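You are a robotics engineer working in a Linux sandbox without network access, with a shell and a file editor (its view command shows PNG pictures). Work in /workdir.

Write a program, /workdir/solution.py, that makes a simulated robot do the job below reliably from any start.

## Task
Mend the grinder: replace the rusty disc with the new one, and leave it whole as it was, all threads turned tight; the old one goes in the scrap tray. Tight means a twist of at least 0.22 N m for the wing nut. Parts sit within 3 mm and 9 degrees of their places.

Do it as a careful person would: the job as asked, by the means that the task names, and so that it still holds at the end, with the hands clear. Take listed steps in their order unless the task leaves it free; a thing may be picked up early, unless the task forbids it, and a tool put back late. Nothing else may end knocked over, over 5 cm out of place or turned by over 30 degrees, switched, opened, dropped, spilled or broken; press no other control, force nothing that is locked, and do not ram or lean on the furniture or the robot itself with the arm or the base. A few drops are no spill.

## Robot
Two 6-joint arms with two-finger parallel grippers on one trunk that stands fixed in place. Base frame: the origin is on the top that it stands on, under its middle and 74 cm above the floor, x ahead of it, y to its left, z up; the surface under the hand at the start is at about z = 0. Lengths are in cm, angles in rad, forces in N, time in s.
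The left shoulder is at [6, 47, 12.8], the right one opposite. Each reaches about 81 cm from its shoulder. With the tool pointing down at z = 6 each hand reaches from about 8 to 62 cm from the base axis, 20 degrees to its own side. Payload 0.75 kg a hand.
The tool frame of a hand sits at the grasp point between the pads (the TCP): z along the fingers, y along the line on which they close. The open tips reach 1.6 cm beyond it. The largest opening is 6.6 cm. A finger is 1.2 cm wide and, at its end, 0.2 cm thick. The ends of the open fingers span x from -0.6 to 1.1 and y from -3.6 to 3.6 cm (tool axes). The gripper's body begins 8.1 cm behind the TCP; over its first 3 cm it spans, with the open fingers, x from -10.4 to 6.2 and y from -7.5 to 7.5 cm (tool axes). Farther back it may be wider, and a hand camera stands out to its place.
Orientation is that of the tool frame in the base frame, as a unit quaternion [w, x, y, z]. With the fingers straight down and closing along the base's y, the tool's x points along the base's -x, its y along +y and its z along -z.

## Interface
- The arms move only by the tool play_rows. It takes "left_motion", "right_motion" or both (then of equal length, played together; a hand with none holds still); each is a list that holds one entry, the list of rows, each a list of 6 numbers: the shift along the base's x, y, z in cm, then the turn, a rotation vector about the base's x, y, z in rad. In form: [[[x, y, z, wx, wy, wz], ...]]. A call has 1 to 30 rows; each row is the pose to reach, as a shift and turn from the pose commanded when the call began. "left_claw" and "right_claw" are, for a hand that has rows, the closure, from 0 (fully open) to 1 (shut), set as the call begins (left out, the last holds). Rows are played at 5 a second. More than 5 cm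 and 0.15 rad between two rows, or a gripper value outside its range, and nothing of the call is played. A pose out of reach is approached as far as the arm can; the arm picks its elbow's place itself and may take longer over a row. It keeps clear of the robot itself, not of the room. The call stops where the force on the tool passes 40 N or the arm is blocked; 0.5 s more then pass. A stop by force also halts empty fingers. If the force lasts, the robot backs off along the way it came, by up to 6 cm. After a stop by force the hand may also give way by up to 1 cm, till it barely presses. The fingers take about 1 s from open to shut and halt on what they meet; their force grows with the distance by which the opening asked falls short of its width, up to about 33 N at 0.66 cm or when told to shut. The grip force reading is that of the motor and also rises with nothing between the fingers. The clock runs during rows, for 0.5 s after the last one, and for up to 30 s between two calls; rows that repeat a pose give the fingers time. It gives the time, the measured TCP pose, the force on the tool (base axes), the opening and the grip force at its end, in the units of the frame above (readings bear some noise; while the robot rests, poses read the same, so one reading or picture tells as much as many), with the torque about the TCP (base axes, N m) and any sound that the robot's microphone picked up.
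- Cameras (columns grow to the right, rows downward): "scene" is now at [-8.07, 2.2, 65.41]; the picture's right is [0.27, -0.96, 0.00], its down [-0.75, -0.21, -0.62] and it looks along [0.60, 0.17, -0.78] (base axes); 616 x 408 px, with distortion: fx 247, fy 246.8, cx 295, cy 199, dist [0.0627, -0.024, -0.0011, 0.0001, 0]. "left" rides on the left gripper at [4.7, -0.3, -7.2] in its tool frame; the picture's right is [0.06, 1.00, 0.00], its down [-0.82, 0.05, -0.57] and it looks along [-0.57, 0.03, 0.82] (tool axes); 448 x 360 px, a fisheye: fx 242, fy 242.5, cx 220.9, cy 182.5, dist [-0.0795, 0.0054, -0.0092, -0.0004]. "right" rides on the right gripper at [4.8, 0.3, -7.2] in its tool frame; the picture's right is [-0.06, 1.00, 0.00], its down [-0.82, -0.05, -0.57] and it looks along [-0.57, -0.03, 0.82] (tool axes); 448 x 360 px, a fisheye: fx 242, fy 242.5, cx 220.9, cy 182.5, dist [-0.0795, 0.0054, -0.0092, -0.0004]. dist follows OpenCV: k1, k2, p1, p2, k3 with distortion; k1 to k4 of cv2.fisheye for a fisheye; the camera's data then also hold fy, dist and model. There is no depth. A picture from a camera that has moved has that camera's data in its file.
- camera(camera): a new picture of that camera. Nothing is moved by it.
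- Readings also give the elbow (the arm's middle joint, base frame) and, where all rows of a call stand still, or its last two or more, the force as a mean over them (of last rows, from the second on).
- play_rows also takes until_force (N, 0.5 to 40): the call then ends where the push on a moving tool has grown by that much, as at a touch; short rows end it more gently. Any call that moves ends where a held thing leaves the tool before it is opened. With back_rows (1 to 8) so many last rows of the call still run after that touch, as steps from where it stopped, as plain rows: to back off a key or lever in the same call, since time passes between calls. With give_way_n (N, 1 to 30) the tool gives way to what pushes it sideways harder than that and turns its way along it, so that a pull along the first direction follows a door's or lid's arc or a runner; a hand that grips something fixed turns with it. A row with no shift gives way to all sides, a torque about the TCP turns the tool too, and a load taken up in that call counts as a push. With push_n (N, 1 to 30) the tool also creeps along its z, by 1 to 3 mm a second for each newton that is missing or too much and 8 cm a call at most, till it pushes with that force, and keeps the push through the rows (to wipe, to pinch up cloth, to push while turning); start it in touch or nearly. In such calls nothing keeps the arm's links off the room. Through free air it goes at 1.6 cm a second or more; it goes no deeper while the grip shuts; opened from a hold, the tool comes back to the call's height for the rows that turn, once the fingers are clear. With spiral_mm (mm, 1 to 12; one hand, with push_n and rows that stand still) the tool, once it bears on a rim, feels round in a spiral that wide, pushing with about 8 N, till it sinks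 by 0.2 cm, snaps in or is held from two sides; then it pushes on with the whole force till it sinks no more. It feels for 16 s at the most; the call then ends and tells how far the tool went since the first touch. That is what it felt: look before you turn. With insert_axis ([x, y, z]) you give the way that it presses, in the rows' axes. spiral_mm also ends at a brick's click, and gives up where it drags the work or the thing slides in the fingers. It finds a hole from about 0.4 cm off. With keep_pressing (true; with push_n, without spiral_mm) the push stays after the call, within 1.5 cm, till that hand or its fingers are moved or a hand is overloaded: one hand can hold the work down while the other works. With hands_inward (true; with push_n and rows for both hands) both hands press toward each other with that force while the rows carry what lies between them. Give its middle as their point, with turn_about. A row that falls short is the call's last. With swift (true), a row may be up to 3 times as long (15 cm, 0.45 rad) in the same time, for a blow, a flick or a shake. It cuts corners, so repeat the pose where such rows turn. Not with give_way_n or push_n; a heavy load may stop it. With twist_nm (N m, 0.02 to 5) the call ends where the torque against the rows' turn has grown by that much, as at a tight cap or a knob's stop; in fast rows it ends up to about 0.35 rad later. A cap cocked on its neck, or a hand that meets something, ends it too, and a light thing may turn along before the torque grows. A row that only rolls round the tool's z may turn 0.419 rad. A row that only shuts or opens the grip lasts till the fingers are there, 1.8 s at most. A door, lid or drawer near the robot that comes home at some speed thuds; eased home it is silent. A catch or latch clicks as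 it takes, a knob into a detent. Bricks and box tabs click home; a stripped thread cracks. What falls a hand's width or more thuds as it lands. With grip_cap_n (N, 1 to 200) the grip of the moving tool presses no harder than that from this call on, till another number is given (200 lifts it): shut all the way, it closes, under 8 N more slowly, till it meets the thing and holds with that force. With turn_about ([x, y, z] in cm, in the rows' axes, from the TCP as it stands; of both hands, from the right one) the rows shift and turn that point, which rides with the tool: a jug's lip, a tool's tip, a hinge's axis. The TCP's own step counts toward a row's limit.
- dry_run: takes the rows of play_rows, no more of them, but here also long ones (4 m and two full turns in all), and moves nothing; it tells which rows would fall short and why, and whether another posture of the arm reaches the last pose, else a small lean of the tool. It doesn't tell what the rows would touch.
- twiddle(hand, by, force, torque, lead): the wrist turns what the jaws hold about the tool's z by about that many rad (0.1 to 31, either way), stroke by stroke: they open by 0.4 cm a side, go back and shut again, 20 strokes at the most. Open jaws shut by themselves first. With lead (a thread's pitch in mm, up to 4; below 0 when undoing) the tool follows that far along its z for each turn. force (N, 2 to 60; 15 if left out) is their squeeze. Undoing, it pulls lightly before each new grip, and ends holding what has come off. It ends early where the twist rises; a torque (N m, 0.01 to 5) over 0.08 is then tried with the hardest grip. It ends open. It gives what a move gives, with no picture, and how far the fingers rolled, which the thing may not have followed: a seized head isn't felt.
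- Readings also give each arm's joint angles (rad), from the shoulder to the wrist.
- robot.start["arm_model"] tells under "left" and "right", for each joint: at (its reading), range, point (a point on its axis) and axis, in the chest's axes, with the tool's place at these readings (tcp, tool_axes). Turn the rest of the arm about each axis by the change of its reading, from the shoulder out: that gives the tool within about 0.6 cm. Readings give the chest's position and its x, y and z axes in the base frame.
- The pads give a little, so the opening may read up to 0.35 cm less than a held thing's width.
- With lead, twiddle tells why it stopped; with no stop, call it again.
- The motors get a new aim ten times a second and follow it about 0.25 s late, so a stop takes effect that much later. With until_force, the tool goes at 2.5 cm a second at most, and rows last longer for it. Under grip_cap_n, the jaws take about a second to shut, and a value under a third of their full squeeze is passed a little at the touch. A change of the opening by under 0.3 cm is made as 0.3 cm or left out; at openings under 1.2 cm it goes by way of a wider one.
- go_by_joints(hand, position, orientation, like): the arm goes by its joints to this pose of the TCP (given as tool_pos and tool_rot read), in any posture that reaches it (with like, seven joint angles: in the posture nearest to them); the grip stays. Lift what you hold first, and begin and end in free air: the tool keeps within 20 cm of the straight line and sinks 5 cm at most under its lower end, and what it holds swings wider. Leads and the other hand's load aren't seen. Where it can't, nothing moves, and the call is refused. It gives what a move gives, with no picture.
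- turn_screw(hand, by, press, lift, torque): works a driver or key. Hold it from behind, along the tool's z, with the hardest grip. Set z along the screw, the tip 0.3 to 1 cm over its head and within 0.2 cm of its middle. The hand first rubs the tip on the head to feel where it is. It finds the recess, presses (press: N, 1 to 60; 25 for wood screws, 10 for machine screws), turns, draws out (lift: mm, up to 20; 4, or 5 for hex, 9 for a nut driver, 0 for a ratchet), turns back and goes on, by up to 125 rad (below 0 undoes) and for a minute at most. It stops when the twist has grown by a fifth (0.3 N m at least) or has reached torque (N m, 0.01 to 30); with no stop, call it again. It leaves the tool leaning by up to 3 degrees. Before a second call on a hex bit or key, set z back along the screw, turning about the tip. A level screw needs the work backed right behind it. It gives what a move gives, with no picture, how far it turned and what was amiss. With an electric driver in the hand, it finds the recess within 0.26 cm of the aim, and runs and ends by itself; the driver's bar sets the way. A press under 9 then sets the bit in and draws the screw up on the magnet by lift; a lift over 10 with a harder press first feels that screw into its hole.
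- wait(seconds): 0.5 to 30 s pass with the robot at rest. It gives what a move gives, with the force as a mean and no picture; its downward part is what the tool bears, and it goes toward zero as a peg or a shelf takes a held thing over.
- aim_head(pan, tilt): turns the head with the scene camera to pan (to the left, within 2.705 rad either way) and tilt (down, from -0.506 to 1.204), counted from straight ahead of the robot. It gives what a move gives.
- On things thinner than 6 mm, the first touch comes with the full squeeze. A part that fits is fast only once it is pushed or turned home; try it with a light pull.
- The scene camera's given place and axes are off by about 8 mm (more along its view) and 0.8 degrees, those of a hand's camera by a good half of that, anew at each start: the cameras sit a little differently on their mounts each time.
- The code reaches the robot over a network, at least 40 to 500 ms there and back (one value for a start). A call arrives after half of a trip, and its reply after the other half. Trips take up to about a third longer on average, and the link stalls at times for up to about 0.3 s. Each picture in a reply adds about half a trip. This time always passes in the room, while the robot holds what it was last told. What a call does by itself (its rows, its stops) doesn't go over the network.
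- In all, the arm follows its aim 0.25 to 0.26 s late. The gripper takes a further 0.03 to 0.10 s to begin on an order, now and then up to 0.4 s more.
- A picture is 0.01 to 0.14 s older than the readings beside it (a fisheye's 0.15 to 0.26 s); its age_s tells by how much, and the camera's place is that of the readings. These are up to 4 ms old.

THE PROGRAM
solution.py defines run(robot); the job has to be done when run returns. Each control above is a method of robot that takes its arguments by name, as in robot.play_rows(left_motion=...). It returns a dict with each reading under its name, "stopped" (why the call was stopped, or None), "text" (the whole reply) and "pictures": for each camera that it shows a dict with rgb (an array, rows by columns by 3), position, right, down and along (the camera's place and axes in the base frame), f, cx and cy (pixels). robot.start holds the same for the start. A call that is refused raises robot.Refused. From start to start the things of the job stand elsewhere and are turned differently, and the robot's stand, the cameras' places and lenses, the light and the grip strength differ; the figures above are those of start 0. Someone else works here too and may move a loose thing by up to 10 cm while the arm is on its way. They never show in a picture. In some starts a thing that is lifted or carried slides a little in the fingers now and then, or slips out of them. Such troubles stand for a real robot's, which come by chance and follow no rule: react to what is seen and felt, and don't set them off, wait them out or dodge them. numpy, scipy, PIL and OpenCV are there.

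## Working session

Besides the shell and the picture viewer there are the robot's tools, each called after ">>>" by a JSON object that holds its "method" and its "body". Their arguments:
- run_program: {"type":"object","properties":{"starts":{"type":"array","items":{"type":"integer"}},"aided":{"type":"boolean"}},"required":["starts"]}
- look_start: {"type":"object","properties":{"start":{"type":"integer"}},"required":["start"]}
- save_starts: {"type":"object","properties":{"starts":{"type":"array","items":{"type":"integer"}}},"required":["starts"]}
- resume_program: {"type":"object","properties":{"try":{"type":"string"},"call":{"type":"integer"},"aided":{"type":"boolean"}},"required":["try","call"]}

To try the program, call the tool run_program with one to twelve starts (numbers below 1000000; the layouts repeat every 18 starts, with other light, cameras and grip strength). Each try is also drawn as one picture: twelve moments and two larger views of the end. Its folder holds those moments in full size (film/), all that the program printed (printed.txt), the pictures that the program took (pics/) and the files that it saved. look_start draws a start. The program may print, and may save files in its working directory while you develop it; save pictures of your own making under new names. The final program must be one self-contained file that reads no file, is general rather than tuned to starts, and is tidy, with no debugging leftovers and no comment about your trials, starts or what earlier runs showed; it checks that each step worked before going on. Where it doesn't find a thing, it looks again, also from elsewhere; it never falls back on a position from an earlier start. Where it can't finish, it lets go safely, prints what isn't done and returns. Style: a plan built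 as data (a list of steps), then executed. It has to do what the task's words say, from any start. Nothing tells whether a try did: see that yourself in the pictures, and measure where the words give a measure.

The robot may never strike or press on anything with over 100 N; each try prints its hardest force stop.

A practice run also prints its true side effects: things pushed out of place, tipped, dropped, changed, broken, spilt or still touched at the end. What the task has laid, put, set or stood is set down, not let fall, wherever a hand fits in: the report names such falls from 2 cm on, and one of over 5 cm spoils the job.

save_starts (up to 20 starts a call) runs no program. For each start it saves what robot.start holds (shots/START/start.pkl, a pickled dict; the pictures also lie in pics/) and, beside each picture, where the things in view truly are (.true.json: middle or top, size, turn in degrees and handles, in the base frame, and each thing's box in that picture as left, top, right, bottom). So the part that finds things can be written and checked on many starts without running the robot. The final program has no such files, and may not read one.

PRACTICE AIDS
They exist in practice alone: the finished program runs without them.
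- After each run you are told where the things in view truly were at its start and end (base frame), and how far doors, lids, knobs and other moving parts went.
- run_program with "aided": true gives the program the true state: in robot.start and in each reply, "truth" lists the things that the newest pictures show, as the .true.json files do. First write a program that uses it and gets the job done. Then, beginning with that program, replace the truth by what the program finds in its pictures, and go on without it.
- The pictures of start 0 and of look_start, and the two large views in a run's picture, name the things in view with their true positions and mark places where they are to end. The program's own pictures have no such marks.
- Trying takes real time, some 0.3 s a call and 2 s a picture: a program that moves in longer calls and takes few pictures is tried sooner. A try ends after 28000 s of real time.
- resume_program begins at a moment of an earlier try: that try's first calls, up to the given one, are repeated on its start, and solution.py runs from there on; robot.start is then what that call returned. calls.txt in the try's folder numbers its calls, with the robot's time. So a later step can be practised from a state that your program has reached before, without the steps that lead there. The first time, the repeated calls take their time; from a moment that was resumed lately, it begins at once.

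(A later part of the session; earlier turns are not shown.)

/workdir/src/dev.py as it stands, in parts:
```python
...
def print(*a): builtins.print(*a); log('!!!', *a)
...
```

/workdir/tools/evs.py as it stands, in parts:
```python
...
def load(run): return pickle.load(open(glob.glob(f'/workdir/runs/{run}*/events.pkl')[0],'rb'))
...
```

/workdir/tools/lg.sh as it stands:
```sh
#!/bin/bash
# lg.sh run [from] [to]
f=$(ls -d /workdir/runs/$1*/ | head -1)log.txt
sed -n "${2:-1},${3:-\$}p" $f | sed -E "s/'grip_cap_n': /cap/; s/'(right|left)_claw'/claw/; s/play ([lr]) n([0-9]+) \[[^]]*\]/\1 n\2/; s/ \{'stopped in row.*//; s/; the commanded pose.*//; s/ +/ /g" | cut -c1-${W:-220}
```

View /workdir/runs/023_start0/film.png

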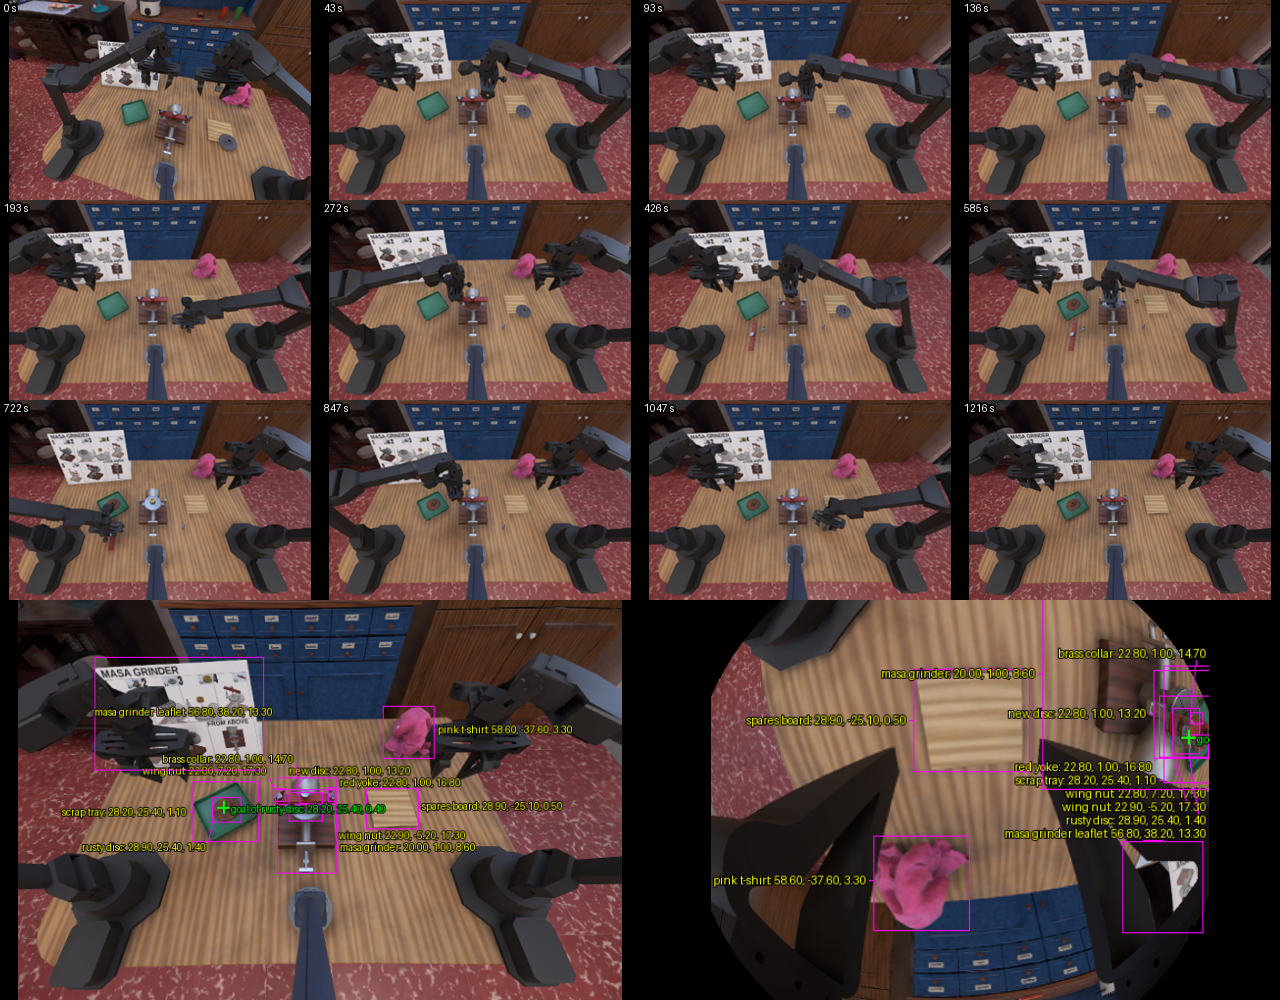

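```bash
cd /workdir && W=200 tools/lg.sh 023 | grep -n "" | sed -n 176,395p
```

```text
176:#341 t715 l n7 -> [10.44 21.96 4.89] lean 0.3 hd -0 F [-0.30 0.40 -1.80] Tz 0.02 op 3.9 gf 0.1 
177:#342 camera left
178: fit YOKE score 0.57 n 467 strain 0.9 step [0.00 0.04 -0.02 0.10 0.71 0.06] sd [0.01 0.01 0.02 0.16 0.27 0.06] [10.08 21.94 0.03] lean 1.0 hd 90
179:#343 t718 l n7 -> [10.43 22.05 3.16] lean 0.9 hd 0 F [0.50 -1.00 -1.40] Tz 0.04 op 3.9 gf 0.1 
180:#344 camera left
181: fit YOKE score 0.54 n 515 strain 2.3 step [-0.03 0.03 0.05 0.12 0.44 -0.22] sd [0.01 0.01 0.02 0.13 0.21 0.05] [10.07 21.91 0.08] lean 1.2 hd 90
182:#345 t721 l n6 -> [10.34 21.90 1.91] lean 1.1 hd -1 F [-0.50 -0.20 -2.50] Tz -0.02 op 3.9 gf 0.1 
183:> take red yoke 
184:#346 t722 l n1 {cap30, claw: 1.0} -> [10.42 21.91 1.95] lean 1.0 hd -0 F [0.18 -0.73 -0.64] Tz -0.02 op 2.14 gf 32.9 
185:#347 t726 l n12 {'until_force': 18} -> [10.47 21.50 5.24] lean 1.5 hd -0 F [0.70 -2.50 -1.60] Tz -0.01 op 2.14 gf 33.5 
186:< take None [([10.2, 21.8, 4.8], 0.0, 1)] [([20.0, 1.0, 8.6], -90.0, 0)]
187:> bring_over red yoke 
188:> travel 
189:#348 t729 l n13 -> [10.65 21.06 23.41] lean 2.1 hd 0 F [-0.30 -1.10 -0.50] Tz -0.01 op 2.14 gf 32.6 
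190:#349 t734 l n23 -> [23.10 0.51 21.92] lean 3.2 hd -90 F [-0.60 1.30 -3.40] Tz 0.01 op 2.14 gf 33.3 
191:#350 t736 l n6 -> [23.33 0.73 19.28] lean 1.4 hd -90 F [-3.40 7.00 -5.10] Tz 0.02 op 2.14 gf 33.0 
192:#351 camera left
193: fit YOKE score 0.62 n 516 strain 3.1 step [-0.02 0.07 -0.18 0.73 0.70 0.05] sd [0.01 0.01 0.02 0.13 0.21 0.05] [23.18 1.04 17.19] lean 0.9 hd -0
194: fit joined score 0.60 n 581 strain 1.7 step [-0.11 -0.00 -0.05 0.26 -0.01 -0.05] sd [0.01 0.02 0.02 0.11 0.07 0.07] [22.72 0.81 -0.14] lean 0.3 hd -0
195:#352 t740 l n7 -> [23.40 0.46 19.29] lean 2.9 hd -90 F [1.60 -1.10 9.70] Tz -0.03 op 2.14 gf 33.1 
196:#353 t742 l n6 -> [23.42 0.43 19.26] lean 2.5 hd -90 F [1.60 0.50 6.20] Tz -0.01 op 2.14 gf 33.5 
197:#354 t744 l n6 -> [23.36 0.39 19.26] lean 1.6 hd -90 F [2.20 -0.40 7.90] Tz -0.05 op 2.14 gf 33.1 
198:#355 t746 l n6 -> [22.72 0.16 19.25] lean 1.7 hd -90 F [3.30 -4.80 11.30] Tz 0.0 op 2.14 gf 33.1 
199:#356 t748 l n6 -> [22.63 0.26 19.26] lean 1.2 hd -90 F [0.40 2.90 3.80] Tz 0.0 op 2.14 gf 32.8 
200:#357 t750 l n6 -> [22.42 0.28 19.31] lean 0.8 hd -90 F [0.90 -0.30 -1.30] Tz -0.01 op 2.14 gf 32.8 
201:#358 t752 l n6 -> [22.43 0.30 19.32] lean 0.4 hd -91 F [-1.40 4.60 -3.30] Tz 0.0 op 2.14 gf 33.0 
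202:#359 t754 l n6 -> [22.55 0.18 19.31] lean 0.8 hd -90 F [1.40 -4.10 -0.30] Tz -0.02 op 2.14 gf 32.5 
203:#360 t756 l n6 -> [22.56 0.29 19.56] lean 0.5 hd -90 F [1.60 -3.50 -0.10] Tz -0.03 op 2.14 gf 33.1 
204:#361 camera left
205: fit YOKE score 0.63 n 518 strain 0.3 step [0.01 0.01 0.05 0.46 0.01 -0.23] sd [0.01 0.01 0.02 0.13 0.21 0.05] [22.42 0.59 17.54] lean 0.8 hd -1
206: fit joined score 0.62 n 534 strain 4.0 step [0.03 0.03 0.01 0.27 0.13 -0.03] sd [0.01 0.02 0.02 0.11 0.07 0.07] [22.77 0.80 -0.07] lean 0.3 hd -0
207:#362 t758 l n5 -> [22.54 0.39 19.24] lean 1.0 hd -90 F [-1.40 3.80 -4.20] Tz 0.01 op 2.14 gf 32.4 
208:#363 t760 l n5 -> [22.68 0.43 19.35] lean 1.0 hd -90 F [-0.70 3.90 -4.00] Tz -0.02 op 2.14 gf 32.8 
209:#364 t762 l n5 -> [22.71 0.28 19.44] lean 1.4 hd -90 F [0.70 -2.80 -0.20] Tz 0.02 op 2.14 gf 33.3 
210:#365 t763 l n5 -> [22.81 0.34 19.35] lean 1.3 hd -90 F [1.30 -3.80 0.40] Tz 0.01 op 2.14 gf 33.3 
211:#366 t765 l n5 -> [22.82 0.39 19.47] lean 1.1 hd -90 F [1.80 -3.90 0.60] Tz -0.01 op 2.14 gf 33.5 
212:#367 t768 l n11 -> [22.86 0.42 18.17] lean 0.9 hd -90 F [1.60 -0.70 0.80] Tz -0.03 op 2.14 gf 33.0 
213:#368 t771 l n9 -> [22.86 0.42 17.33] lean 1.4 hd -90 F [0.00 1.70 -0.30] Tz -0.01 op 2.14 gf 32.8 
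214:#369 t773 l n7 -> [22.85 0.42 17.33] lean 1.6 hd -90 F [-0.30 3.20 2.60] Tz -0.06 op 2.14 gf 32.8 
215:< bring_over 0.07152712673140682 [([22.8, 0.9, 16.8], -90.0, 0)] [([20.0, 1.0, 8.6], -90.0, 0)]
216:> let_go red yoke
217:#370 t775 l n5 -> [22.85 0.43 17.34] lean 1.5 hd -90 F [-1.11 4.03 -4.14] Tz -0.05 op 2.14 gf 32.9 
218:#371 t776 l n1 {cap200, claw: 0.4} -> [22.87 0.40 17.33] lean 1.6 hd -90 F [0.72 -1.92 0.52] Tz -0.03 op 3.94 gf 0.0 
219:#372 t779 l n8 -> [22.90 0.38 20.74] lean 1.4 hd -89 F [2.60 -6.20 2.10] Tz 0.01 op 3.94 gf 0.0 
220:#373 camera left
221:< let_go [([22.8, 0.9, 16.8], -89.0, 0)] [([20.0, 1.0, 8.6], -90.0, 0)]
222:> check_seat red yoke 
223: fit joined score 0.41 n 1043 strain 2.7 step [-0.01 0.04 -0.05 0.24 0.02 0.01] sd [0.01 0.02 0.02 0.08 0.06 0.06] [22.75 0.78 -0.13] lean 0.3 hd -0
224: fit YOKE score 0.72 n 424 strain 0.4 step [-0.03 0.07 0.13 0.34 1.13 0.65] sd [0.01 0.02 0.03 0.22 0.29 0.07] [22.75 0.79 15.35] lean 1.3 hd 0
225:< check_seat True [([22.8, 0.9, 16.8], -89.0, 0)] [([20.0, 1.0, 8.6], -90.0, 0)]
226:=== checkpoint after step 11 call 373
227:>>> screw_on left nut
228:> screw_on left nut
229:> start_thread left nut
230:> pick_up left nut
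231:> find left nut
232:> travel 
233:#374 t782 l n6 -> [22.88 0.58 22.94] lean 1.5 hd -90 F [0.20 -0.30 -1.20] Tz -0.03 op 3.94 gf 0.0 
234:#375 t787 l n23 -> [12.67 16.25 24.80] lean 3.4 hd 0 F [-0.10 1.20 -1.20] Tz -0.03 op 3.94 gf 0.1 
235:#376 t790 l n11 -> [12.89 15.84 9.04] lean 2.0 hd 1 F [0.40 -2.00 -0.50] Tz -0.02 op 3.94 gf 0.2 
236:#377 camera left
237: best NUT score 0.74 n 218 strain 2.7 step [-0.09 0.08 0.09 -1.83 -0.11 0.42] sd [0.03 0.04 0.13 0.76 0.63 0.49] [13.18 17.02 0.10] lean 1.8 hd -111
238: fit NUT score 0.74 n 217 strain 2.0 step [0.01 -0.03 0.14 -2.77 -0.21 0.06] sd [0.03 0.05 0.14 0.91 0.72 0.50] [13.15 17.02 0.14] lean 2.8 hd -111
239:#378 t793 l n1 {cap200, claw: 0.24} -> [12.84 15.79 9.05] lean 2.4 hd 1 F [-0.31 -1.22 -1.49] Tz 0.0 op 5.06 gf 0.1 
240:> travel 
241:#379 t796 l n10 -> [13.42 16.11 5.96] lean 1.2 hd -22 F [0.10 -0.90 -2.50] Tz 0.0 op 5.06 gf 0.0 
242:#380 camera left
243: fit NUT score 0.73 n 264 strain 0.8 step [0.06 -0.07 0.02 -0.40 0.12 -0.24] sd [0.01 0.03 0.08 0.65 0.52 0.31] [13.12 16.98 0.10] lean 1.6 hd -112
244:#381 t799 l n9 -> [13.50 16.23 4.13] lean 1.4 hd -22 F [0.50 -2.20 -1.80] Tz 0.02 op 5.06 gf 0.0 
245:#382 t801 l n6 -> [13.39 16.72 3.60] lean 1.2 hd -22 F [-1.10 -0.10 -2.90] Tz 0.04 op 5.06 gf 0.0 
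246:#383 t803 l n5 -> [13.33 16.78 3.47] lean 1.3 hd -22 F [0.80 0.90 -1.70] Tz 0.01 op 5.06 gf 0.1 
247:#384 t804 l n5 -> [13.34 16.82 3.33] lean 1.3 hd -22 F [0.10 0.50 -2.70] Tz 0.04 op 5.06 gf 0.1 
248:#385 t806 l n5 -> [13.28 16.92 3.28] lean 1.3 hd -22 F [1.30 0.00 -2.80] Tz 0.02 op 5.06 gf 0.1 
249:#386 camera left
250: fit NUT score 0.70 n 324 strain 0.5 step [0.03 -0.04 -0.03 0.11 0.21 0.00] sd [0.01 0.03 0.05 0.44 0.38 0.23] [13.10 16.99 0.06] lean 1.3 hd -112
251:#387 t809 l n7 -> [13.19 16.96 2.07] lean 1.2 hd -22 F [-0.10 1.00 -2.90] Tz 0.02 op 5.06 gf 0.0 
252:> take left nut 
253:#388 t811 l n1 {cap30, claw: 1.0} -> [13.21 16.95 2.11] lean 1.3 hd -22 F [0.11 -0.22 -1.26] Tz 0.02 op 1.28 gf 32.9 
254:#389 t814 l n12 {'until_force': 18} -> [13.30 16.41 5.85] lean 1.2 hd -21 F [0.70 -1.40 1.70] Tz -0.02 op 1.28 gf 33.1 
255:< take None [([13.3, 16.7, 4.8], -21.0, 1), ([14.2, -15.9, 1.0], -22.0, 0)] [([20.0, 1.0, 8.6], -90.0, 0)]
256:> bring_over left nut 
257:> travel 
258:#390 t818 l n12 -> [13.27 16.18 23.93] lean 2.2 hd -22 F [-0.40 0.50 2.10] Tz -0.01 op 1.28 gf 32.6 
259:#391 t823 l n25 -> [23.17 6.98 21.99] lean 3.8 hd 96 F [0.30 -2.20 -0.50] Tz 0.01 op 1.28 gf 33.4 
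260:#392 t825 l n6 -> [22.63 6.79 19.51] lean 2.5 hd 96 F [-1.60 3.30 -2.30] Tz 0.04 op 1.28 gf 33.3 
261:#393 camera left
262: fit NUT score 0.61 n 311 strain 0.3 step [-0.00 0.02 -0.04 0.68 0.12 -0.10] sd [0.01 0.03 0.04 0.47 0.42 0.21] [22.37 6.85 17.41] lean 2.3 hd 6
263: fit joined score 0.66 n 693 strain 0.4 step [0.03 0.18 0.00 -0.02 -0.06 0.01] sd [0.01 0.02 0.02 0.07 0.05 0.07] [22.77 0.90 -0.09] lean 0.0 hd -0
264:#394 t828 l n7 -> [22.64 6.83 19.27] lean 2.6 hd 96 F [1.30 -1.70 2.00] Tz 0.0 op 1.28 gf 32.9 
265:#395 t830 l n6 -> [22.62 6.84 19.27] lean 2.3 hd 96 F [0.20 -0.10 -0.30] Tz 0.04 op 1.28 gf 32.8 
266:#396 t832 l n6 -> [22.80 6.91 19.41] lean 1.2 hd 96 F [1.10 -1.10 -0.70] Tz -0.01 op 1.28 gf 33.7 
267:#397 t834 l n6 -> [22.79 6.94 19.69] lean 1.1 hd 96 F [1.50 -4.00 1.30] Tz -0.01 op 1.28 gf 32.8 
268:#398 t836 l n5 -> [22.81 6.89 19.82] lean 1.3 hd 96 F [1.50 -4.90 2.10] Tz 0.0 op 1.28 gf 33.3 
269:#399 t838 l n5 -> [22.80 7.06 19.85] lean 0.9 hd 96 F [1.90 -4.30 2.30] Tz -0.01 op 1.28 gf 32.4 
270:#400 camera left
271: fit NUT score 0.58 n 308 strain 0.8 step [0.01 0.04 -0.04 1.12 -0.69 0.13] sd [0.01 0.03 0.04 0.49 0.40 0.21] [22.68 7.18 17.74] lean 1.0 hd 6
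272: fit joined score 0.65 n 633 strain 0.3 step [0.01 0.00 0.00 0.04 -0.04 -0.06] sd [0.01 0.02 0.02 0.07 0.05 0.07] [22.77 0.87 -0.08] lean 0.1 hd -0
273:#401 t841 l n6 -> [22.65 7.15 19.50] lean 2.1 hd 96 F [0.50 0.60 -1.10] Tz -0.02 op 1.28 gf 32.7 
274:#402 t842 l n5 -> [22.85 7.02 19.90] lean 2.2 hd 96 F [1.40 -3.10 1.00] Tz -0.02 op 1.28 gf 33.1 
275:#403 t844 l n5 -> [22.77 7.16 19.45] lean 2.0 hd 96 F [0.40 -0.80 -0.90] Tz 0.02 op 1.28 gf 33.4 
276:#404 t847 l n9 -> [22.76 7.12 19.16] lean 2.5 hd 96 F [-0.20 -0.70 7.40] Tz -0.01 op 1.28 gf 32.7 
277:< bring_over 0.8343782141910361 [([22.6, 7.2, 18.2], 96.0, 2), ([14.2, -15.9, 1.0], -22.0, 0)] [([20.0, 1.0, 8.6], -90.0, 0)]
278:#405 t849 l n5 -> [22.77 7.11 19.16] lean 2.8 hd 96 F [0.70 -2.77 5.36] Tz 0.02 op 1.28 gf 32.8 
279:#406 t854 l n20 {'twist_nm': 0.2} -> [22.88 7.15 18.90] lean 4.1 hd 129 F [1.60 -2.60 -6.60] Tz 0.04 op 1.28 gf 33.1 
280:#407 t855 l n5 -> [22.87 7.15 18.90] lean 4.2 hd 129 F [1.62 -4.26 0.66] Tz 0.03 op 1.28 gf 33.2 
281:#408 t857 l n5 -> [22.86 7.16 18.90] lean 5.0 hd 129 F [0.74 -1.94 4.69] Tz 0.0 op 1.28 gf 32.5 
282:< start_thread None [([22.8, 7.2, 17.9], 130.0, 0), ([14.2, -15.9, 1.0], -22.0, 0)] [([20.0, 1.0, 8.6], -90.0, 0)]
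283:> regrip left nut 
284:#409 t859 l n1 {cap200, claw: 0.24} -> [22.86 7.17 18.90] lean 5.0 hd 129 F [0.08 0.16 -0.23] Tz -0.01 op 4.99 gf 0.0 
285:#410 t861 l n8 -> [22.69 7.37 19.16] lean 4.9 hd -52 F [-2.50 5.30 -1.90] Tz 0.0 op 4.99 gf 0.0 
286:#411 t863 l n7 -> [22.72 7.23 18.51] lean 4.8 hd -51 F [-1.20 4.20 -2.70] Tz -0.01 op 4.99 gf 0.1 
287:#412 t865 l n6 -> [23.24 7.35 18.94] lean 3.5 hd -51 F [0.80 0.80 -1.00] Tz 0.0 op 4.99 gf 0.0 
288:#413 t867 l n6 -> [23.57 7.42 18.61] lean 2.2 hd -52 F [0.50 2.20 -0.70] Tz 0.03 op 4.99 gf 0.0 
289:#414 t869 l n6 -> [23.29 7.16 18.75] lean 1.2 hd -52 F [0.60 -2.10 0.30] Tz 0.03 op 4.99 gf 0.0 
290:#415 t871 l n5 -> [23.01 7.09 18.75] lean 0.4 hd -52 F [0.00 1.60 -0.40] Tz 0.0 op 4.99 gf 0.0 
291:#416 t873 l n5 -> [23.00 7.09 18.75] lean 0.4 hd -52 F [1.10 -0.10 -1.00] Tz 0.0 op 4.99 gf 0.2 
292:#417 t875 l n5 -> [22.91 7.06 18.73] lean 0.1 hd -52 F [0.30 0.50 -0.60] Tz 0.0 op 4.99 gf 0.1 
293:< regrip None [([22.8, 7.2, 17.9], 130.0, 0), ([14.2, -15.9, 1.0], -22.0, 0)] [([20.0, 1.0, 8.6], -90.0, 0)]
294:#418 t876 l n1 {cap30, claw: 1.0} -> [22.91 7.05 18.74] lean 0.1 hd -52 F [0.05 0.05 -0.14] Tz -0.01 op 1.28 gf 32.6 
295:#419 t880 l n11 {'twist_nm': 0.15} -> [23.01 7.08 18.65] lean 4.9 hd 131 F [0.30 1.10 0.60] Tz 0.02 op 1.31 gf 32.9 
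296:> regrip left nut 
297:#420 t881 l n1 {cap200, claw: 0.24} -> [22.91 7.08 18.65] lean 4.8 hd 131 F [-1.29 2.58 -1.84] Tz -0.01 op 4.99 gf 0.0 
298:#421 t884 l n8 -> [22.79 7.13 18.84] lean 0.5 hd -50 F [-1.40 3.90 -0.90] Tz 0.01 op 4.99 gf 0.2 
299:< regrip None [([22.8, 7.2, 17.8], -45.0, 0), ([14.2, -15.9, 1.0], -22.0, 0)] [([20.0, 1.0, 8.6], -90.0, 0)]
300:#422 t885 l n1 {cap30, claw: 1.0} -> [22.80 7.13 18.85] lean 0.5 hd -50 F [-1.42 3.82 -0.51] Tz -0.02 op 1.25 gf 32.6 
301:#423 t888 l n11 {'twist_nm': 0.15} -> [23.00 7.11 18.78] lean 5.2 hd 131 F [1.40 1.40 0.20] Tz 0.02 op 1.22 gf 33.3 
302:> regrip left nut 
303:#424 t890 l n1 {cap200, claw: 0.24} -> [22.91 7.25 18.78] lean 4.7 hd 131 F [-1.51 3.19 -2.07] Tz -0.02 op 5.02 gf 0.0 
304:#425 t892 l n8 -> [22.87 7.18 18.82] lean 0.5 hd -50 F [-2.10 4.80 -2.40] Tz 0.0 op 5.02 gf 0.0 
305:< regrip None [([22.8, 7.2, 17.8], 153.0, 0), ([14.2, -15.9, 1.0], -22.0, 0)] [([20.0, 1.0, 8.6], -90.0, 0)]
306:#426 t894 l n1 {cap30, claw: 1.0} -> [22.83 7.14 18.82] lean 0.5 hd -50 F [-1.99 4.48 -1.30] Tz 0.02 op 1.22 gf 32.7 
307:#427 t897 l n11 {'twist_nm': 0.15} -> [23.09 6.98 18.77] lean 5.2 hd 131 F [0.70 -2.00 0.20] Tz 0.06 op 1.22 gf 33.0 
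308:> regrip left nut 
309:#428 t898 l n1 {cap200, claw: 0.24} -> [23.00 7.13 18.80] lean 4.8 hd 131 F [-1.07 2.28 -2.53] Tz 0.02 op 5.02 gf 0.0 
310:#429 t901 l n8 -> [22.89 7.20 18.80] lean 0.7 hd -50 F [-2.30 4.50 -2.10] Tz 0.0 op 5.02 gf 0.0 
311:#430 t903 l n5 -> [22.92 6.98 18.14] lean 0.5 hd -50 F [0.40 -1.20 -0.90] Tz 0.0 op 5.02 gf 0.1 
312:#431 t904 l n5 -> [22.88 6.96 18.45] lean 0.0 hd -50 F [2.10 -4.80 1.60] Tz 0.02 op 5.02 gf 0.0 
313:< regrip None [([22.8, 7.2, 17.8], -28.0, 0), ([14.2, -15.9, 1.0], -22.0, 0)] [([20.0, 1.0, 8.6], -90.0, 0)]
314:#432 t906 l n1 {cap30, claw: 1.0} -> [22.90 7.02 18.41] lean 0.1 hd -50 F [1.21 -2.94 1.60] Tz 0.05 op 1.18 gf 32.5 
315:#433 t910 l n11 {'twist_nm': 0.15} -> [23.00 7.08 18.40] lean 4.6 hd 131 F [-0.80 0.10 -2.90] Tz 0.03 op 1.22 gf 33.1 
316:> regrip left nut 
317:#434 t911 l n1 {cap200, claw: 0.24} -> [22.85 7.04 18.45] lean 4.9 hd 130 F [-0.27 0.28 -2.35] Tz 0.02 op 5.02 gf 0.1 
318:#435 t914 l n8 -> [22.74 7.15 18.80] lean 0.6 hd -50 F [-1.30 4.40 -2.10] Tz 0.03 op 5.02 gf 0.0 
319:#436 t915 l n5 -> [22.73 7.06 18.43] lean 0.3 hd -50 F [-0.20 -0.70 0.60] Tz 0.01 op 5.02 gf 0.1 
320:< regrip None [([22.8, 7.2, 17.7], 153.0, 0), ([14.2, -15.9, 1.0], -22.0, 0)] [([20.0, 1.0, 8.6], -90.0, 0)]
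321:#437 t917 l n1 {cap30, claw: 1.0} -> [22.84 7.08 18.44] lean 0.3 hd -50 F [0.59 -1.25 0.15] Tz 0.05 op 1.22 gf 33.0 
322:#438 t920 l n11 {'twist_nm': 0.15} -> [23.04 7.03 18.40] lean 4.8 hd 131 F [0.60 -1.70 -2.80] Tz 0.07 op 1.22 gf 32.9 
323:> regrip left nut 
324:#439 t921 l n1 {cap200, claw: 0.24} -> [22.89 7.20 18.43] lean 4.7 hd 131 F [-0.75 2.10 -2.81] Tz 0.03 op 5.02 gf 0.1 
325:#440 t924 l n8 -> [22.75 7.20 18.78] lean 0.4 hd -50 F [-1.30 3.50 -1.00] Tz -0.01 op 5.02 gf 0.0 
326:#441 t926 l n5 -> [22.89 7.09 18.45] lean 0.1 hd -50 F [1.60 0.10 0.20] Tz -0.01 op 5.02 gf 0.3 
327:< regrip None [([22.8, 7.2, 17.7], -28.0, 0), ([14.2, -15.9, 1.0], -22.0, 0)] [([20.0, 1.0, 8.6], -90.0, 0)]
328:#442 t927 l n1 {cap30, claw: 1.0} -> [22.84 7.14 18.46] lean 0.0 hd -50 F [-0.30 0.97 -0.76] Tz 0.06 op 1.22 gf 32.8 
329:#443 t930 l n11 {'twist_nm': 0.15} -> [23.08 7.02 18.43] lean 5.0 hd 131 F [1.20 -1.60 -2.10] Tz 0.04 op 1.22 gf 33.1 
330:> regrip left nut 
331:#444 t932 l n1 {cap200, claw: 0.24} -> [22.92 7.15 18.49] lean 4.9 hd 131 F [-0.74 1.19 -2.99] Tz 0.0 op 5.02 gf 0.2 
332:#445 t934 l n8 -> [22.82 7.25 18.74] lean 0.5 hd -50 F [-3.20 6.10 -2.30] Tz 0.01 op 5.02 gf 0.1 
333:#446 t936 l n5 -> [22.75 7.05 18.33] lean 0.1 hd -50 F [0.10 0.90 -1.90] Tz 0.01 op 5.02 gf 0.1 
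334:< regrip None [([22.8, 7.2, 17.6], 152.0, 0), ([14.2, -15.9, 1.0], -22.0, 0)] [([20.0, 1.0, 8.6], -90.0, 0)]
335:#447 t938 l n1 {cap30, claw: 1.0} -> [22.88 7.12 18.36] lean 0.1 hd -50 F [0.19 -0.81 -0.35] Tz 0.01 op 1.22 gf 33.1 
336:#448 t941 l n11 {'twist_nm': 0.15} -> [23.01 7.08 18.34] lean 5.0 hd 131 F [2.40 -2.70 -2.50] Tz 0.04 op 1.22 gf 33.0 
337:> regrip left nut 
338:#449 t942 l n1 {cap200, claw: 0.24} -> [22.87 7.21 18.35] lean 4.8 hd 131 F [-1.04 1.91 -3.56] Tz 0.03 op 5.02 gf 0.1 
339:#450 t945 l n8 -> [22.72 7.16 18.73] lean 0.3 hd -50 F [-2.40 2.70 -0.90] Tz 0.0 op 5.02 gf 0.0 
340:#451 t946 l n5 -> [22.85 6.98 18.27] lean 0.2 hd -50 F [0.30 -0.60 -0.80] Tz -0.01 op 5.02 gf 0.1 
341:< regrip None [([22.8, 7.2, 17.6], -28.0, 0), ([14.2, -15.9, 1.0], -22.0, 0)] [([20.0, 1.0, 8.6], -90.0, 0)]
342:#452 t948 l n1 {cap30, claw: 1.0} -> [22.93 7.02 18.26] lean 0.1 hd -50 F [0.59 -0.84 -0.26] Tz -0.02 op 1.22 gf 32.7 
343:#453 t951 l n11 {'twist_nm': 0.15} -> [22.98 7.11 18.23] lean 4.9 hd 131 F [0.40 0.30 -2.10] Tz 0.06 op 1.22 gf 32.8 
344:> regrip left nut 
345:#454 t952 l n1 {cap200, claw: 0.24} -> [22.83 7.11 18.26] lean 5.1 hd 130 F [-0.83 1.51 -2.98] Tz -0.02 op 5.02 gf 0.1 
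346:#455 t955 l n8 -> [22.77 7.14 18.68] lean 0.6 hd -50 F [-1.50 4.70 -1.10] Tz -0.03 op 5.02 gf 0.0 
347:#456 t956 l n5 -> [22.79 7.02 18.32] lean 0.0 hd -50 F [0.50 -1.50 0.40] Tz 0.0 op 5.02 gf 0.1 
348:< regrip None [([22.8, 7.2, 17.5], 153.0, 0), ([14.2, -15.9, 1.0], -22.0, 0)] [([20.0, 1.0, 8.6], -90.0, 0)]
349:#457 t958 l n1 {cap30, claw: 1.0} -> [22.92 7.08 18.31] lean 0.1 hd -50 F [0.55 -1.17 -0.10] Tz 0.02 op 1.22 gf 32.8 
350:#458 t961 l n11 {'twist_nm': 0.15} -> [23.02 7.12 18.30] lean 5.2 hd 131 F [-0.10 0.50 -1.20] Tz 0.04 op 1.22 gf 32.7 
351:> regrip left nut 
352:#459 t963 l n1 {cap200, claw: 0.24} -> [22.95 7.18 18.34] lean 4.9 hd 131 F [-0.81 2.67 -3.06] Tz 0.02 op 5.02 gf 0.1 
353:#460 t965 l n8 -> [22.87 7.15 18.67] lean 0.4 hd -50 F [-3.00 5.00 -1.10] Tz -0.01 op 5.02 gf 0.0 
354:#461 t967 l n5 -> [22.79 7.06 18.19] lean 0.2 hd -50 F [0.00 0.20 -0.10] Tz -0.02 op 5.02 gf 0.0 
355:< regrip None [([22.8, 7.2, 17.5], -27.0, 0), ([14.2, -15.9, 1.0], -22.0, 0)] [([20.0, 1.0, 8.6], -90.0, 0)]
356:#462 t968 l n1 {cap30, claw: 1.0} -> [22.85 7.08 18.20] lean 0.2 hd -50 F [-0.29 1.20 -0.20] Tz 0.05 op 1.22 gf 32.9 
357:#463 t971 l n11 {'twist_nm': 0.15} -> [23.03 7.09 18.18] lean 5.2 hd 131 F [0.60 -2.90 -3.70] Tz 0.04 op 1.22 gf 32.8 
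358:> regrip left nut 
359:#464 t973 l n1 {cap200, claw: 0.24} -> [23.02 7.09 18.18] lean 5.2 hd 131 F [0.21 -0.25 -0.50] Tz -0.01 op 5.02 gf 0.1 
360:#465 t976 l n8 -> [22.83 7.17 18.60] lean 0.4 hd -50 F [-1.90 4.40 -1.60] Tz 0.01 op 5.02 gf 0.0 
361:#466 t978 l n5 -> [22.91 6.96 18.20] lean 0.2 hd -50 F [0.00 0.90 -1.60] Tz -0.01 op 5.02 gf 0.1 
362:< regrip None [([22.8, 7.2, 17.4], 153.0, 0), ([14.2, -15.9, 1.0], -22.0, 0)] [([20.0, 1.0, 8.6], -90.0, 0)]
363:#467 t979 l n1 {cap30, claw: 1.0} -> [22.90 7.09 18.20] lean 0.2 hd -50 F [-0.24 0.62 -1.04] Tz 0.03 op 1.22 gf 33.1 
364:#468 t982 l n11 {'twist_nm': 0.15} -> [23.00 7.09 18.17] lean 5.1 hd 131 F [0.70 0.70 -1.50] Tz 0.08 op 1.22 gf 33.1 
365:> regrip left nut 
366:#469 t984 l n1 {cap200, claw: 0.24} -> [22.91 7.17 18.17] lean 5.0 hd 131 F [-0.35 0.92 -1.73] Tz 0.0 op 5.02 gf 0.1 
367:#470 t986 l n8 -> [22.91 7.18 18.51] lean 0.4 hd -50 F [-2.20 5.10 -2.00] Tz -0.01 op 5.02 gf 0.1 
368:#471 t988 l n5 -> [22.87 7.01 18.14] lean 0.0 hd -50 F [1.20 -1.50 0.40] Tz 0.01 op 5.02 gf 0.2 
369:< regrip None [([22.8, 7.2, 17.4], -27.0, 0), ([14.2, -15.9, 1.0], -22.0, 0)] [([20.0, 1.0, 8.6], -90.0, 0)]
370:#472 t989 l n1 {cap30, claw: 1.0} -> [22.94 7.02 18.13] lean 0.0 hd -50 F [1.09 -1.87 0.39] Tz 0.0 op 1.22 gf 33.4 
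371:#473 t993 l n11 {'twist_nm': 0.15} -> [22.99 7.12 18.07] lean 4.8 hd 132 F [0.80 -2.20 0.60] Tz 0.0 op 1.22 gf 33.1 stopped in row 11 (left hand): the torque grew by the amount asked
372:#474 t994 l n1 -> [22.99 7.11 18.07] lean 4.8 hd 128 F [1.60 -2.20 4.70] Tz 0.22 op 1.22 gf 33.4 
373:> regrip left nut 
374:#475 t995 l n1 {cap200, claw: 0.24} -> [22.99 7.12 18.08] lean 4.8 hd 127 F [-0.22 -0.23 0.04] Tz -0.02 op 5.02 gf 0.2 
375:#476 t998 l n8 -> [22.87 7.21 18.18] lean 3.6 hd -54 F [-2.90 4.60 -1.60] Tz 0.0 op 5.02 gf 0.1 
376:#477 t1000 l n6 -> [23.43 5.76 18.44] lean 1.8 hd -54 F [1.50 -2.50 0.90] Tz 0.0 op 5.02 gf 0.1 
377:#478 t1002 l n7 -> [23.33 5.63 18.37] lean 1.7 hd -54 F [2.50 -6.50 1.00] Tz -0.03 op 5.02 gf 0.1 
378:#479 t1004 l n8 -> [23.23 5.87 18.65] lean 1.4 hd -54 F [2.10 -3.70 0.50] Tz 0.02 op 5.02 gf 0.0 
379:#480 t1006 l n7 -> [23.14 6.39 18.96] lean 1.7 hd -54 F [0.80 -2.70 0.60] Tz -0.04 op 5.02 gf 0.2 
380:#481 t1009 l n7 -> [22.89 6.79 18.52] lean 0.4 hd -54 F [0.00 0.80 -1.70] Tz -0.02 op 5.02 gf 0.0 
381:#482 t1010 l n5 -> [22.84 6.79 18.50] lean 0.5 hd -54 F [-0.70 2.80 -1.80] Tz -0.03 op 5.02 gf 0.1 
382:#483 t1012 l n5 -> [22.88 6.98 18.33] lean 0.1 hd -54 F [-1.60 2.10 -2.90] Tz -0.02 op 5.02 gf 0.0 
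383:< regrip None [([22.8, 7.2, 17.3], 152.0, 0), ([14.2, -15.9, 1.0], -22.0, 0)] [([20.0, 1.0, 8.6], -90.0, 0)]
384:#484 t1014 l n1 {cap30, claw: 1.0} -> [22.99 6.96 18.36] lean 0.3 hd -54 F [0.11 -0.24 -0.79] Tz 0.07 op 1.22 gf 32.6 
385:#485 t1015 l n11 {'twist_nm': 0.15} -> [22.97 6.98 18.36] lean 0.2 hd -57 F [0.20 0.10 0.40] Tz -0.2 op 1.22 gf 33.1 stopped in row 2 (left hand): the torque grew by the amount asked
386:#486 t1016 l n1 -> [22.97 6.98 18.36] lean 0.1 hd -60 F [-0.20 0.40 0.30] Tz 0.14 op 1.22 gf 33.4 
387:#487 t1017 l n1 -> [22.97 6.95 18.36] lean 0.3 hd -65 F [-0.40 -1.90 -0.40] Tz 0.34 op 1.22 gf 33.1 
388:#488 t1018 l n1 -> [22.96 6.93 18.36] lean 0.5 hd -70 F [-0.20 -1.10 -0.30] Tz 0.45 op 1.22 gf 33.3 
389:#489 t1019 l n1 -> [22.97 6.97 18.36] lean 0.3 hd -66 F [-0.90 2.90 -0.70] Tz -0.1 op 1.22 gf 32.8 
390:#490 t1020 l n1 {cap200, claw: 0.24} -> [22.97 6.97 18.37] lean 0.3 hd -65 F [-0.46 1.22 -0.61] Tz 0.01 op 4.99 gf 0.1 
391:#491 t1023 l n8 -> [23.07 6.57 22.18] lean 3.1 hd -64 F [1.90 -5.20 1.80] Tz 0.01 op 4.99 gf 0.0 
392:#492 camera left
393: best NUT score 0.62 n 266 strain 1.3 step [-0.06 0.03 0.08 -1.35 -0.51 48.36] sd [0.01 0.04 0.07 0.64 0.55 0.35] [22.85 7.04 16.29] lean 1.5 hd -131
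394:> check_seat left nut 
395: fit joined score 0.49 n 1007 strain 4.5 step [0.09 -0.12 -0.01 -0.01 0.07 0.49] sd [0.02 0.02 0.02 0.07 0.06 0.07] [22.85 0.75 -0.10] lean 0.2 hd 0
```

```bash
cd /workdir && grep "^#473\|^#485" runs/023_start0/log.txt | cut -c1-400; W=200 tools/lg.sh 023 | tail -32; python3 - <<'EOF'
import json,glob
for s in range(18):
    fs=glob.glob(f'shots/{s}/pics/*.true.json'); seen={}
    for f in fs:
        t=json.load(open(f)); t=t['things'] if isinstance(t,dict) else t
        for x in t:
            if x['name'] not in ('brass collar','red yoke','wing nut','rusty disc','masa grinder','mill scrap'): seen[x['name']]=(x.get('centre'),x.get('yaw'),x.get('size'))
    print(s,'; '.join('%s %s %s %s'%(k,v[0],v[1],v[2] if k not in('new disc','scrap tray','spares board') else '') for k,v in sorted(seen.items())))
EOF
```

```text
#473 t993 play l n11 [0.00 0.01 -0.00 -0.02 -0.22 -3.12] {'twist_nm': 0.15} -> [22.99 7.12 18.07] lean 4.8 hd 132 F [0.80 -2.20 0.60] Tz 0.0 op 1.22 gf 33.1 stopped in row 11 (left hand): the torque grew by the amount asked; the commanded pose is now the measured one 
#485 t1015 play l n11 [0.00 0.01 -0.00 0.08 -0.19 -3.07] {'twist_nm': 0.15} -> [22.97 6.98 18.36] lean 0.2 hd -57 F [0.20 0.10 0.40] Tz -0.2 op 1.22 gf 33.1 stopped in row 2 (left hand): the torque grew by the amount asked; the commanded pose is now the measured one 
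< regrip None [([22.8, 7.2, 17.3], 139.0, 0), ([22.9, -5.2, 17.3], -117.0, 0)] [([20.0, 1.0, 8.6], -90.0, 0)]
#569 t1192 r n1 {cap30, claw: 1.0} -> [22.92 -5.25 18.07] lean 0.8 hd 83 F [1.19 2.75 0.39] Tz 0.06 op 1.22 gf 33.3 
#570 t1194 r n11 {'twist_nm': 0.15} -> [22.96 -5.30 18.08] lean 0.8 hd 39 F [-0.10 1.40 3.50] Tz 0.0 op 1.22 gf 33.1 stopped in row 4 (right hand): the torque grew by the amount asked
#571 t1195 r n1 -> [22.98 -5.29 18.08] lean 0.9 hd 35 F [1.50 0.90 2.50] Tz 0.28 op 1.22 gf 33.6 
#572 t1196 r n1 -> [22.94 -5.31 18.09] lean 1.0 hd 29 F [-0.20 -1.70 -0.10] Tz 0.19 op 1.25 gf 33.0 
#573 t1197 r n1 -> [22.93 -5.32 18.09] lean 1.0 hd 23 F [-0.60 -2.50 0.80] Tz 0.15 op 1.28 gf 32.7 
#574 t1198 r n1 -> [22.86 -5.32 18.06] lean 1.1 hd 17 F [-1.80 -2.90 -0.10] Tz 0.09 op 1.28 gf 32.9 
#575 t1199 r n1 -> [22.86 -5.31 18.06] lean 1.3 hd 11 F [0.10 0.10 0.70] Tz 0.05 op 1.28 gf 33.5 
#576 t1200 r n1 -> [22.82 -5.32 18.05] lean 1.4 hd 5 F [-0.50 -2.30 0.20] Tz -0.02 op 1.25 gf 33.0 
#577 t1201 r n1 -> [22.80 -5.31 18.07] lean 1.5 hd -1 F [-1.30 -3.00 -0.20] Tz 0.02 op 1.22 gf 32.8 
#578 t1202 r n1 -> [22.82 -5.31 18.07] lean 1.5 hd -5 F [-1.10 -3.40 0.30] Tz 0.21 op 1.22 gf 33.3 
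#579 t1203 r n1 -> [22.83 -5.31 18.07] lean 1.6 hd -10 F [-0.10 -3.70 -0.40] Tz 0.32 op 1.22 gf 33.1 
#580 t1204 r n1 -> [22.83 -5.30 18.07] lean 1.9 hd -16 F [-0.90 -4.40 0.40] Tz 0.39 op 1.22 gf 33.0 
#581 t1205 r n1 -> [22.81 -5.27 18.07] lean 1.8 hd -11 F [-1.70 -2.20 2.00] Tz -0.17 op 1.22 gf 33.0 
#582 t1206 r n1 {cap200, claw: 0.24} -> [22.81 -5.28 18.08] lean 1.9 hd -10 F [-1.47 -2.58 -0.32] Tz 0.0 op 4.99 gf 0.0 
#583 t1209 r n9 -> [23.23 -4.78 21.81] lean 2.1 hd -10 F [0.60 0.40 0.70] Tz 0.01 op 4.99 gf 0.1 
#584 camera right
 best NUT score 0.75 n 288 strain 1.4 step [0.00 -0.01 0.05 -1.25 -1.43 97.39] sd [0.01 0.03 0.06 0.62 0.47 0.30] [22.88 -5.38 16.26] lean 1.8 hd -82
> check_seat right nut 
 fit joined score 0.59 n 1021 strain 0.8 step [0.03 -0.02 0.01 -0.05 0.13 -0.04] sd [0.02 0.02 0.02 0.07 0.07 0.06] [22.83 0.80 -0.08] lean 0.2 hd 1
 fit NUT score 0.75 n 290 strain 0.5 step [-0.02 -0.07 0.05 -1.65 0.08 0.08] sd [0.01 0.03 0.06 0.66 0.49 0.30] [22.83 -5.38 16.25] lean 1.8 hd -82
< check_seat True [([22.8, 7.2, 17.3], 139.0, 0), ([22.9, -5.2, 17.3], -171.0, 0)] [([20.0, 1.0, 8.6], -90.0, 0)]
< screw_on None [([22.8, 7.2, 17.3], 139.0, 0), ([22.9, -5.2, 17.3], -171.0, 0)] [([20.0, 1.0, 8.6], -90.0, 0)]
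=== checkpoint after step 13 call 584
>>> withdraw
> travel 
#585 t1213 r n6 -> [23.34 -4.43 23.49] lean 1.8 hd -10 F [2.00 3.80 1.90] Tz 0.01 op 4.99 gf 0.0 
#586 t1216 r n15 -> [21.83 -27.75 26.92] lean 2.7 hd -0 F [1.00 0.40 2.30] Tz 0.0 op 4.99 gf 0.1 
=== checkpoint after step 14 call 586
!!! done 1216.4
cpu 18.43090484
belief [-0.10 0.81 -0.50 0.21 0.44 -0.17 0.08 -0.11 -0.43 0.22 -0.00 0.01 0.60 0.35 -0.03 0.05 0.01 0.02 -0.02 -0.15] [0.84 0.67 -0.34 -2.91 0.20 0.76 0.13 -0.40 -0.35 0.19 0.74 -0.11 -0.34 0.36 -0.04
0 new disc [23.4, -28.4, 1.9] 97.0 ; scrap tray [28.2, 25.4, 1.1] -57.0 ; spares board [28.9, -25.1, 0.5] -88.0 
1 new disc [21.1, -21.4, 1.7] -79.0 ; scrap tray [33.5, 27.0, 1.1] -77.0 ; spares board [29.0, -27.9, 0.5] -83.0 
2 new disc [28.3, -20.7, 1.9] 169.0 ; scrap tray [36.0, 30.2, 1.1] -55.0 ; spares board [34.8, -21.2, 0.5] -104.0 
3 new disc [18.9, -29.7, 1.7] -59.0 ; scrap tray [26.4, 34.2, 1.1] -123.0 ; spares board [27.0, -26.5, 0.5] -89.0 
4 masa grinder leaflet [53.9, 37.3, 13.3] -102.0 [42.0, 19.3, 26.5]; new disc [35.2, -21.0, 1.7] 50.0 ; scrap tray [24.5, 24.3, 1.1] -104.0 ; spares board [31.5, -28.1, 0.5] -98.0 
5 new disc [22.7, -28.0, 1.9] 30.0 ; scrap tray [27.9, 32.6, 1.1] -95.0 ; spares board [29.6, -26.2, 0.5] -92.0 
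6 masa grinder leaflet [57.1, 39.6, 13.3] -92.0 [42.0, 19.3, 26.5]; new disc [21.1, -28.4, 1.8] 31.0 ; scrap tray [25.9, 25.3, 1.1] -101.0 ; spares board [27.0, -20.9, 0.5] -81.0 
7 masa grinder leaflet [52.7, 39.4, 13.3] -91.0 [42.0, 19.3, 26.5]; new disc [33.4, -32.1, 1.0] -132.0 ; scrap tray [25.5, 23.8, 1.1] -78.0 ; spares board [26.4, -18.9, 0.5] -116.0 
8 masa grinder leaflet [53.0, 37.7, 13.3] -97.0 [42.0, 19.3, 26.5]; new disc [29.4, -32.4, 1.9] 79.0 ; scrap tray [26.4, 29.6, 1.1] -69.0 ; spares board [31.3, -24.7, 0.5] -67.0 
9 masa grinder leaflet [53.8, 39.6, 13.3] -93.0 [42.0, 19.3, 26.5]; new disc [35.0, -28.9, 1.9] -103.0 ; scrap tray [27.2, 32.2, 1.1] -82.0 ; spares board [29.2, -23.2, 0.5] -94.0 
10 masa grinder leaflet [52.5, 39.6, 13.3] -80.0 [42.0, 19.3, 26.5]; new disc [31.2, -28.2, 1.9] 124.0 ; scrap tray [25.3, 29.1, 1.1] -120.0 ; spares board [30.5, -21.4, 0.5] -107.0 
11 masa grinder leaflet [52.9, 38.5, 13.3] -106.0 [42.0, 19.3, 26.5]; new disc [30.7, -32.4, 1.8] 4.0 ; scrap tray [25.0, 25.6, 1.1] -97.0 ; spares board [25.1, -26.1, 0.5] -78.0 
12 new disc [34.6, -30.8, 1.9] 107.0 ; scrap tray [27.3, 31.2, 1.1] -106.0 ; spares board [33.4, -26.0, 0.5] -119.0 
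13 masa grinder leaflet [53.0, 37.6, 13.3] -105.0 [42.0, 19.3, 26.5]; new disc [20.4, -18.3, 1.0] 154.0 ; scrap tray [25.6, 31.2, 1.1] -104.0 ; spares board [34.2, -20.4, 0.5] -67.0 
14 masa grinder leaflet [55.8, 38.8, 13.3] -94.0 [42.0, 19.3, 26.5]; new disc [23.6, -18.7, 1.9] 42.0 ; scrap tray [28.5, 34.0, 1.1] -114.0 ; spares board [30.1, -20.2, 0.5] -80.0 
15 masa grinder leaflet [53.3, 39.2, 13.3] -75.0 [42.0, 19.3, 26.5]; new disc [28.3, -18.9, 1.9] -30.0 ; scrap tray [26.7, 28.7, 1.1] -83.0 ; spares board [30.6, -24.4, 0.5] -66.0 
16 masa grinder leaflet [54.6, 38.7, 13.3] -92.0 [42.0, 19.3, 26.5]; new disc [24.3, -32.2, 1.7] -19.0 ; pink t-shirt [58.6, -37.6, 3.3] None None; scrap tray [26.4, 20.0, 1.1] -93.0 ; spares board [31.0, -26.4, 0.5] -78.0 
17 masa grinder leaflet [55.2, 40.7, 13.3] -92.0 [42.0, 19.3, 26.5]; new disc [34.2, -18.8, 1.9] -10.0 ; scrap tray [29.4, 31.6, 1.1] -108.0 ; spares board [30.5, -20.4, 0.5] -59.0 
```

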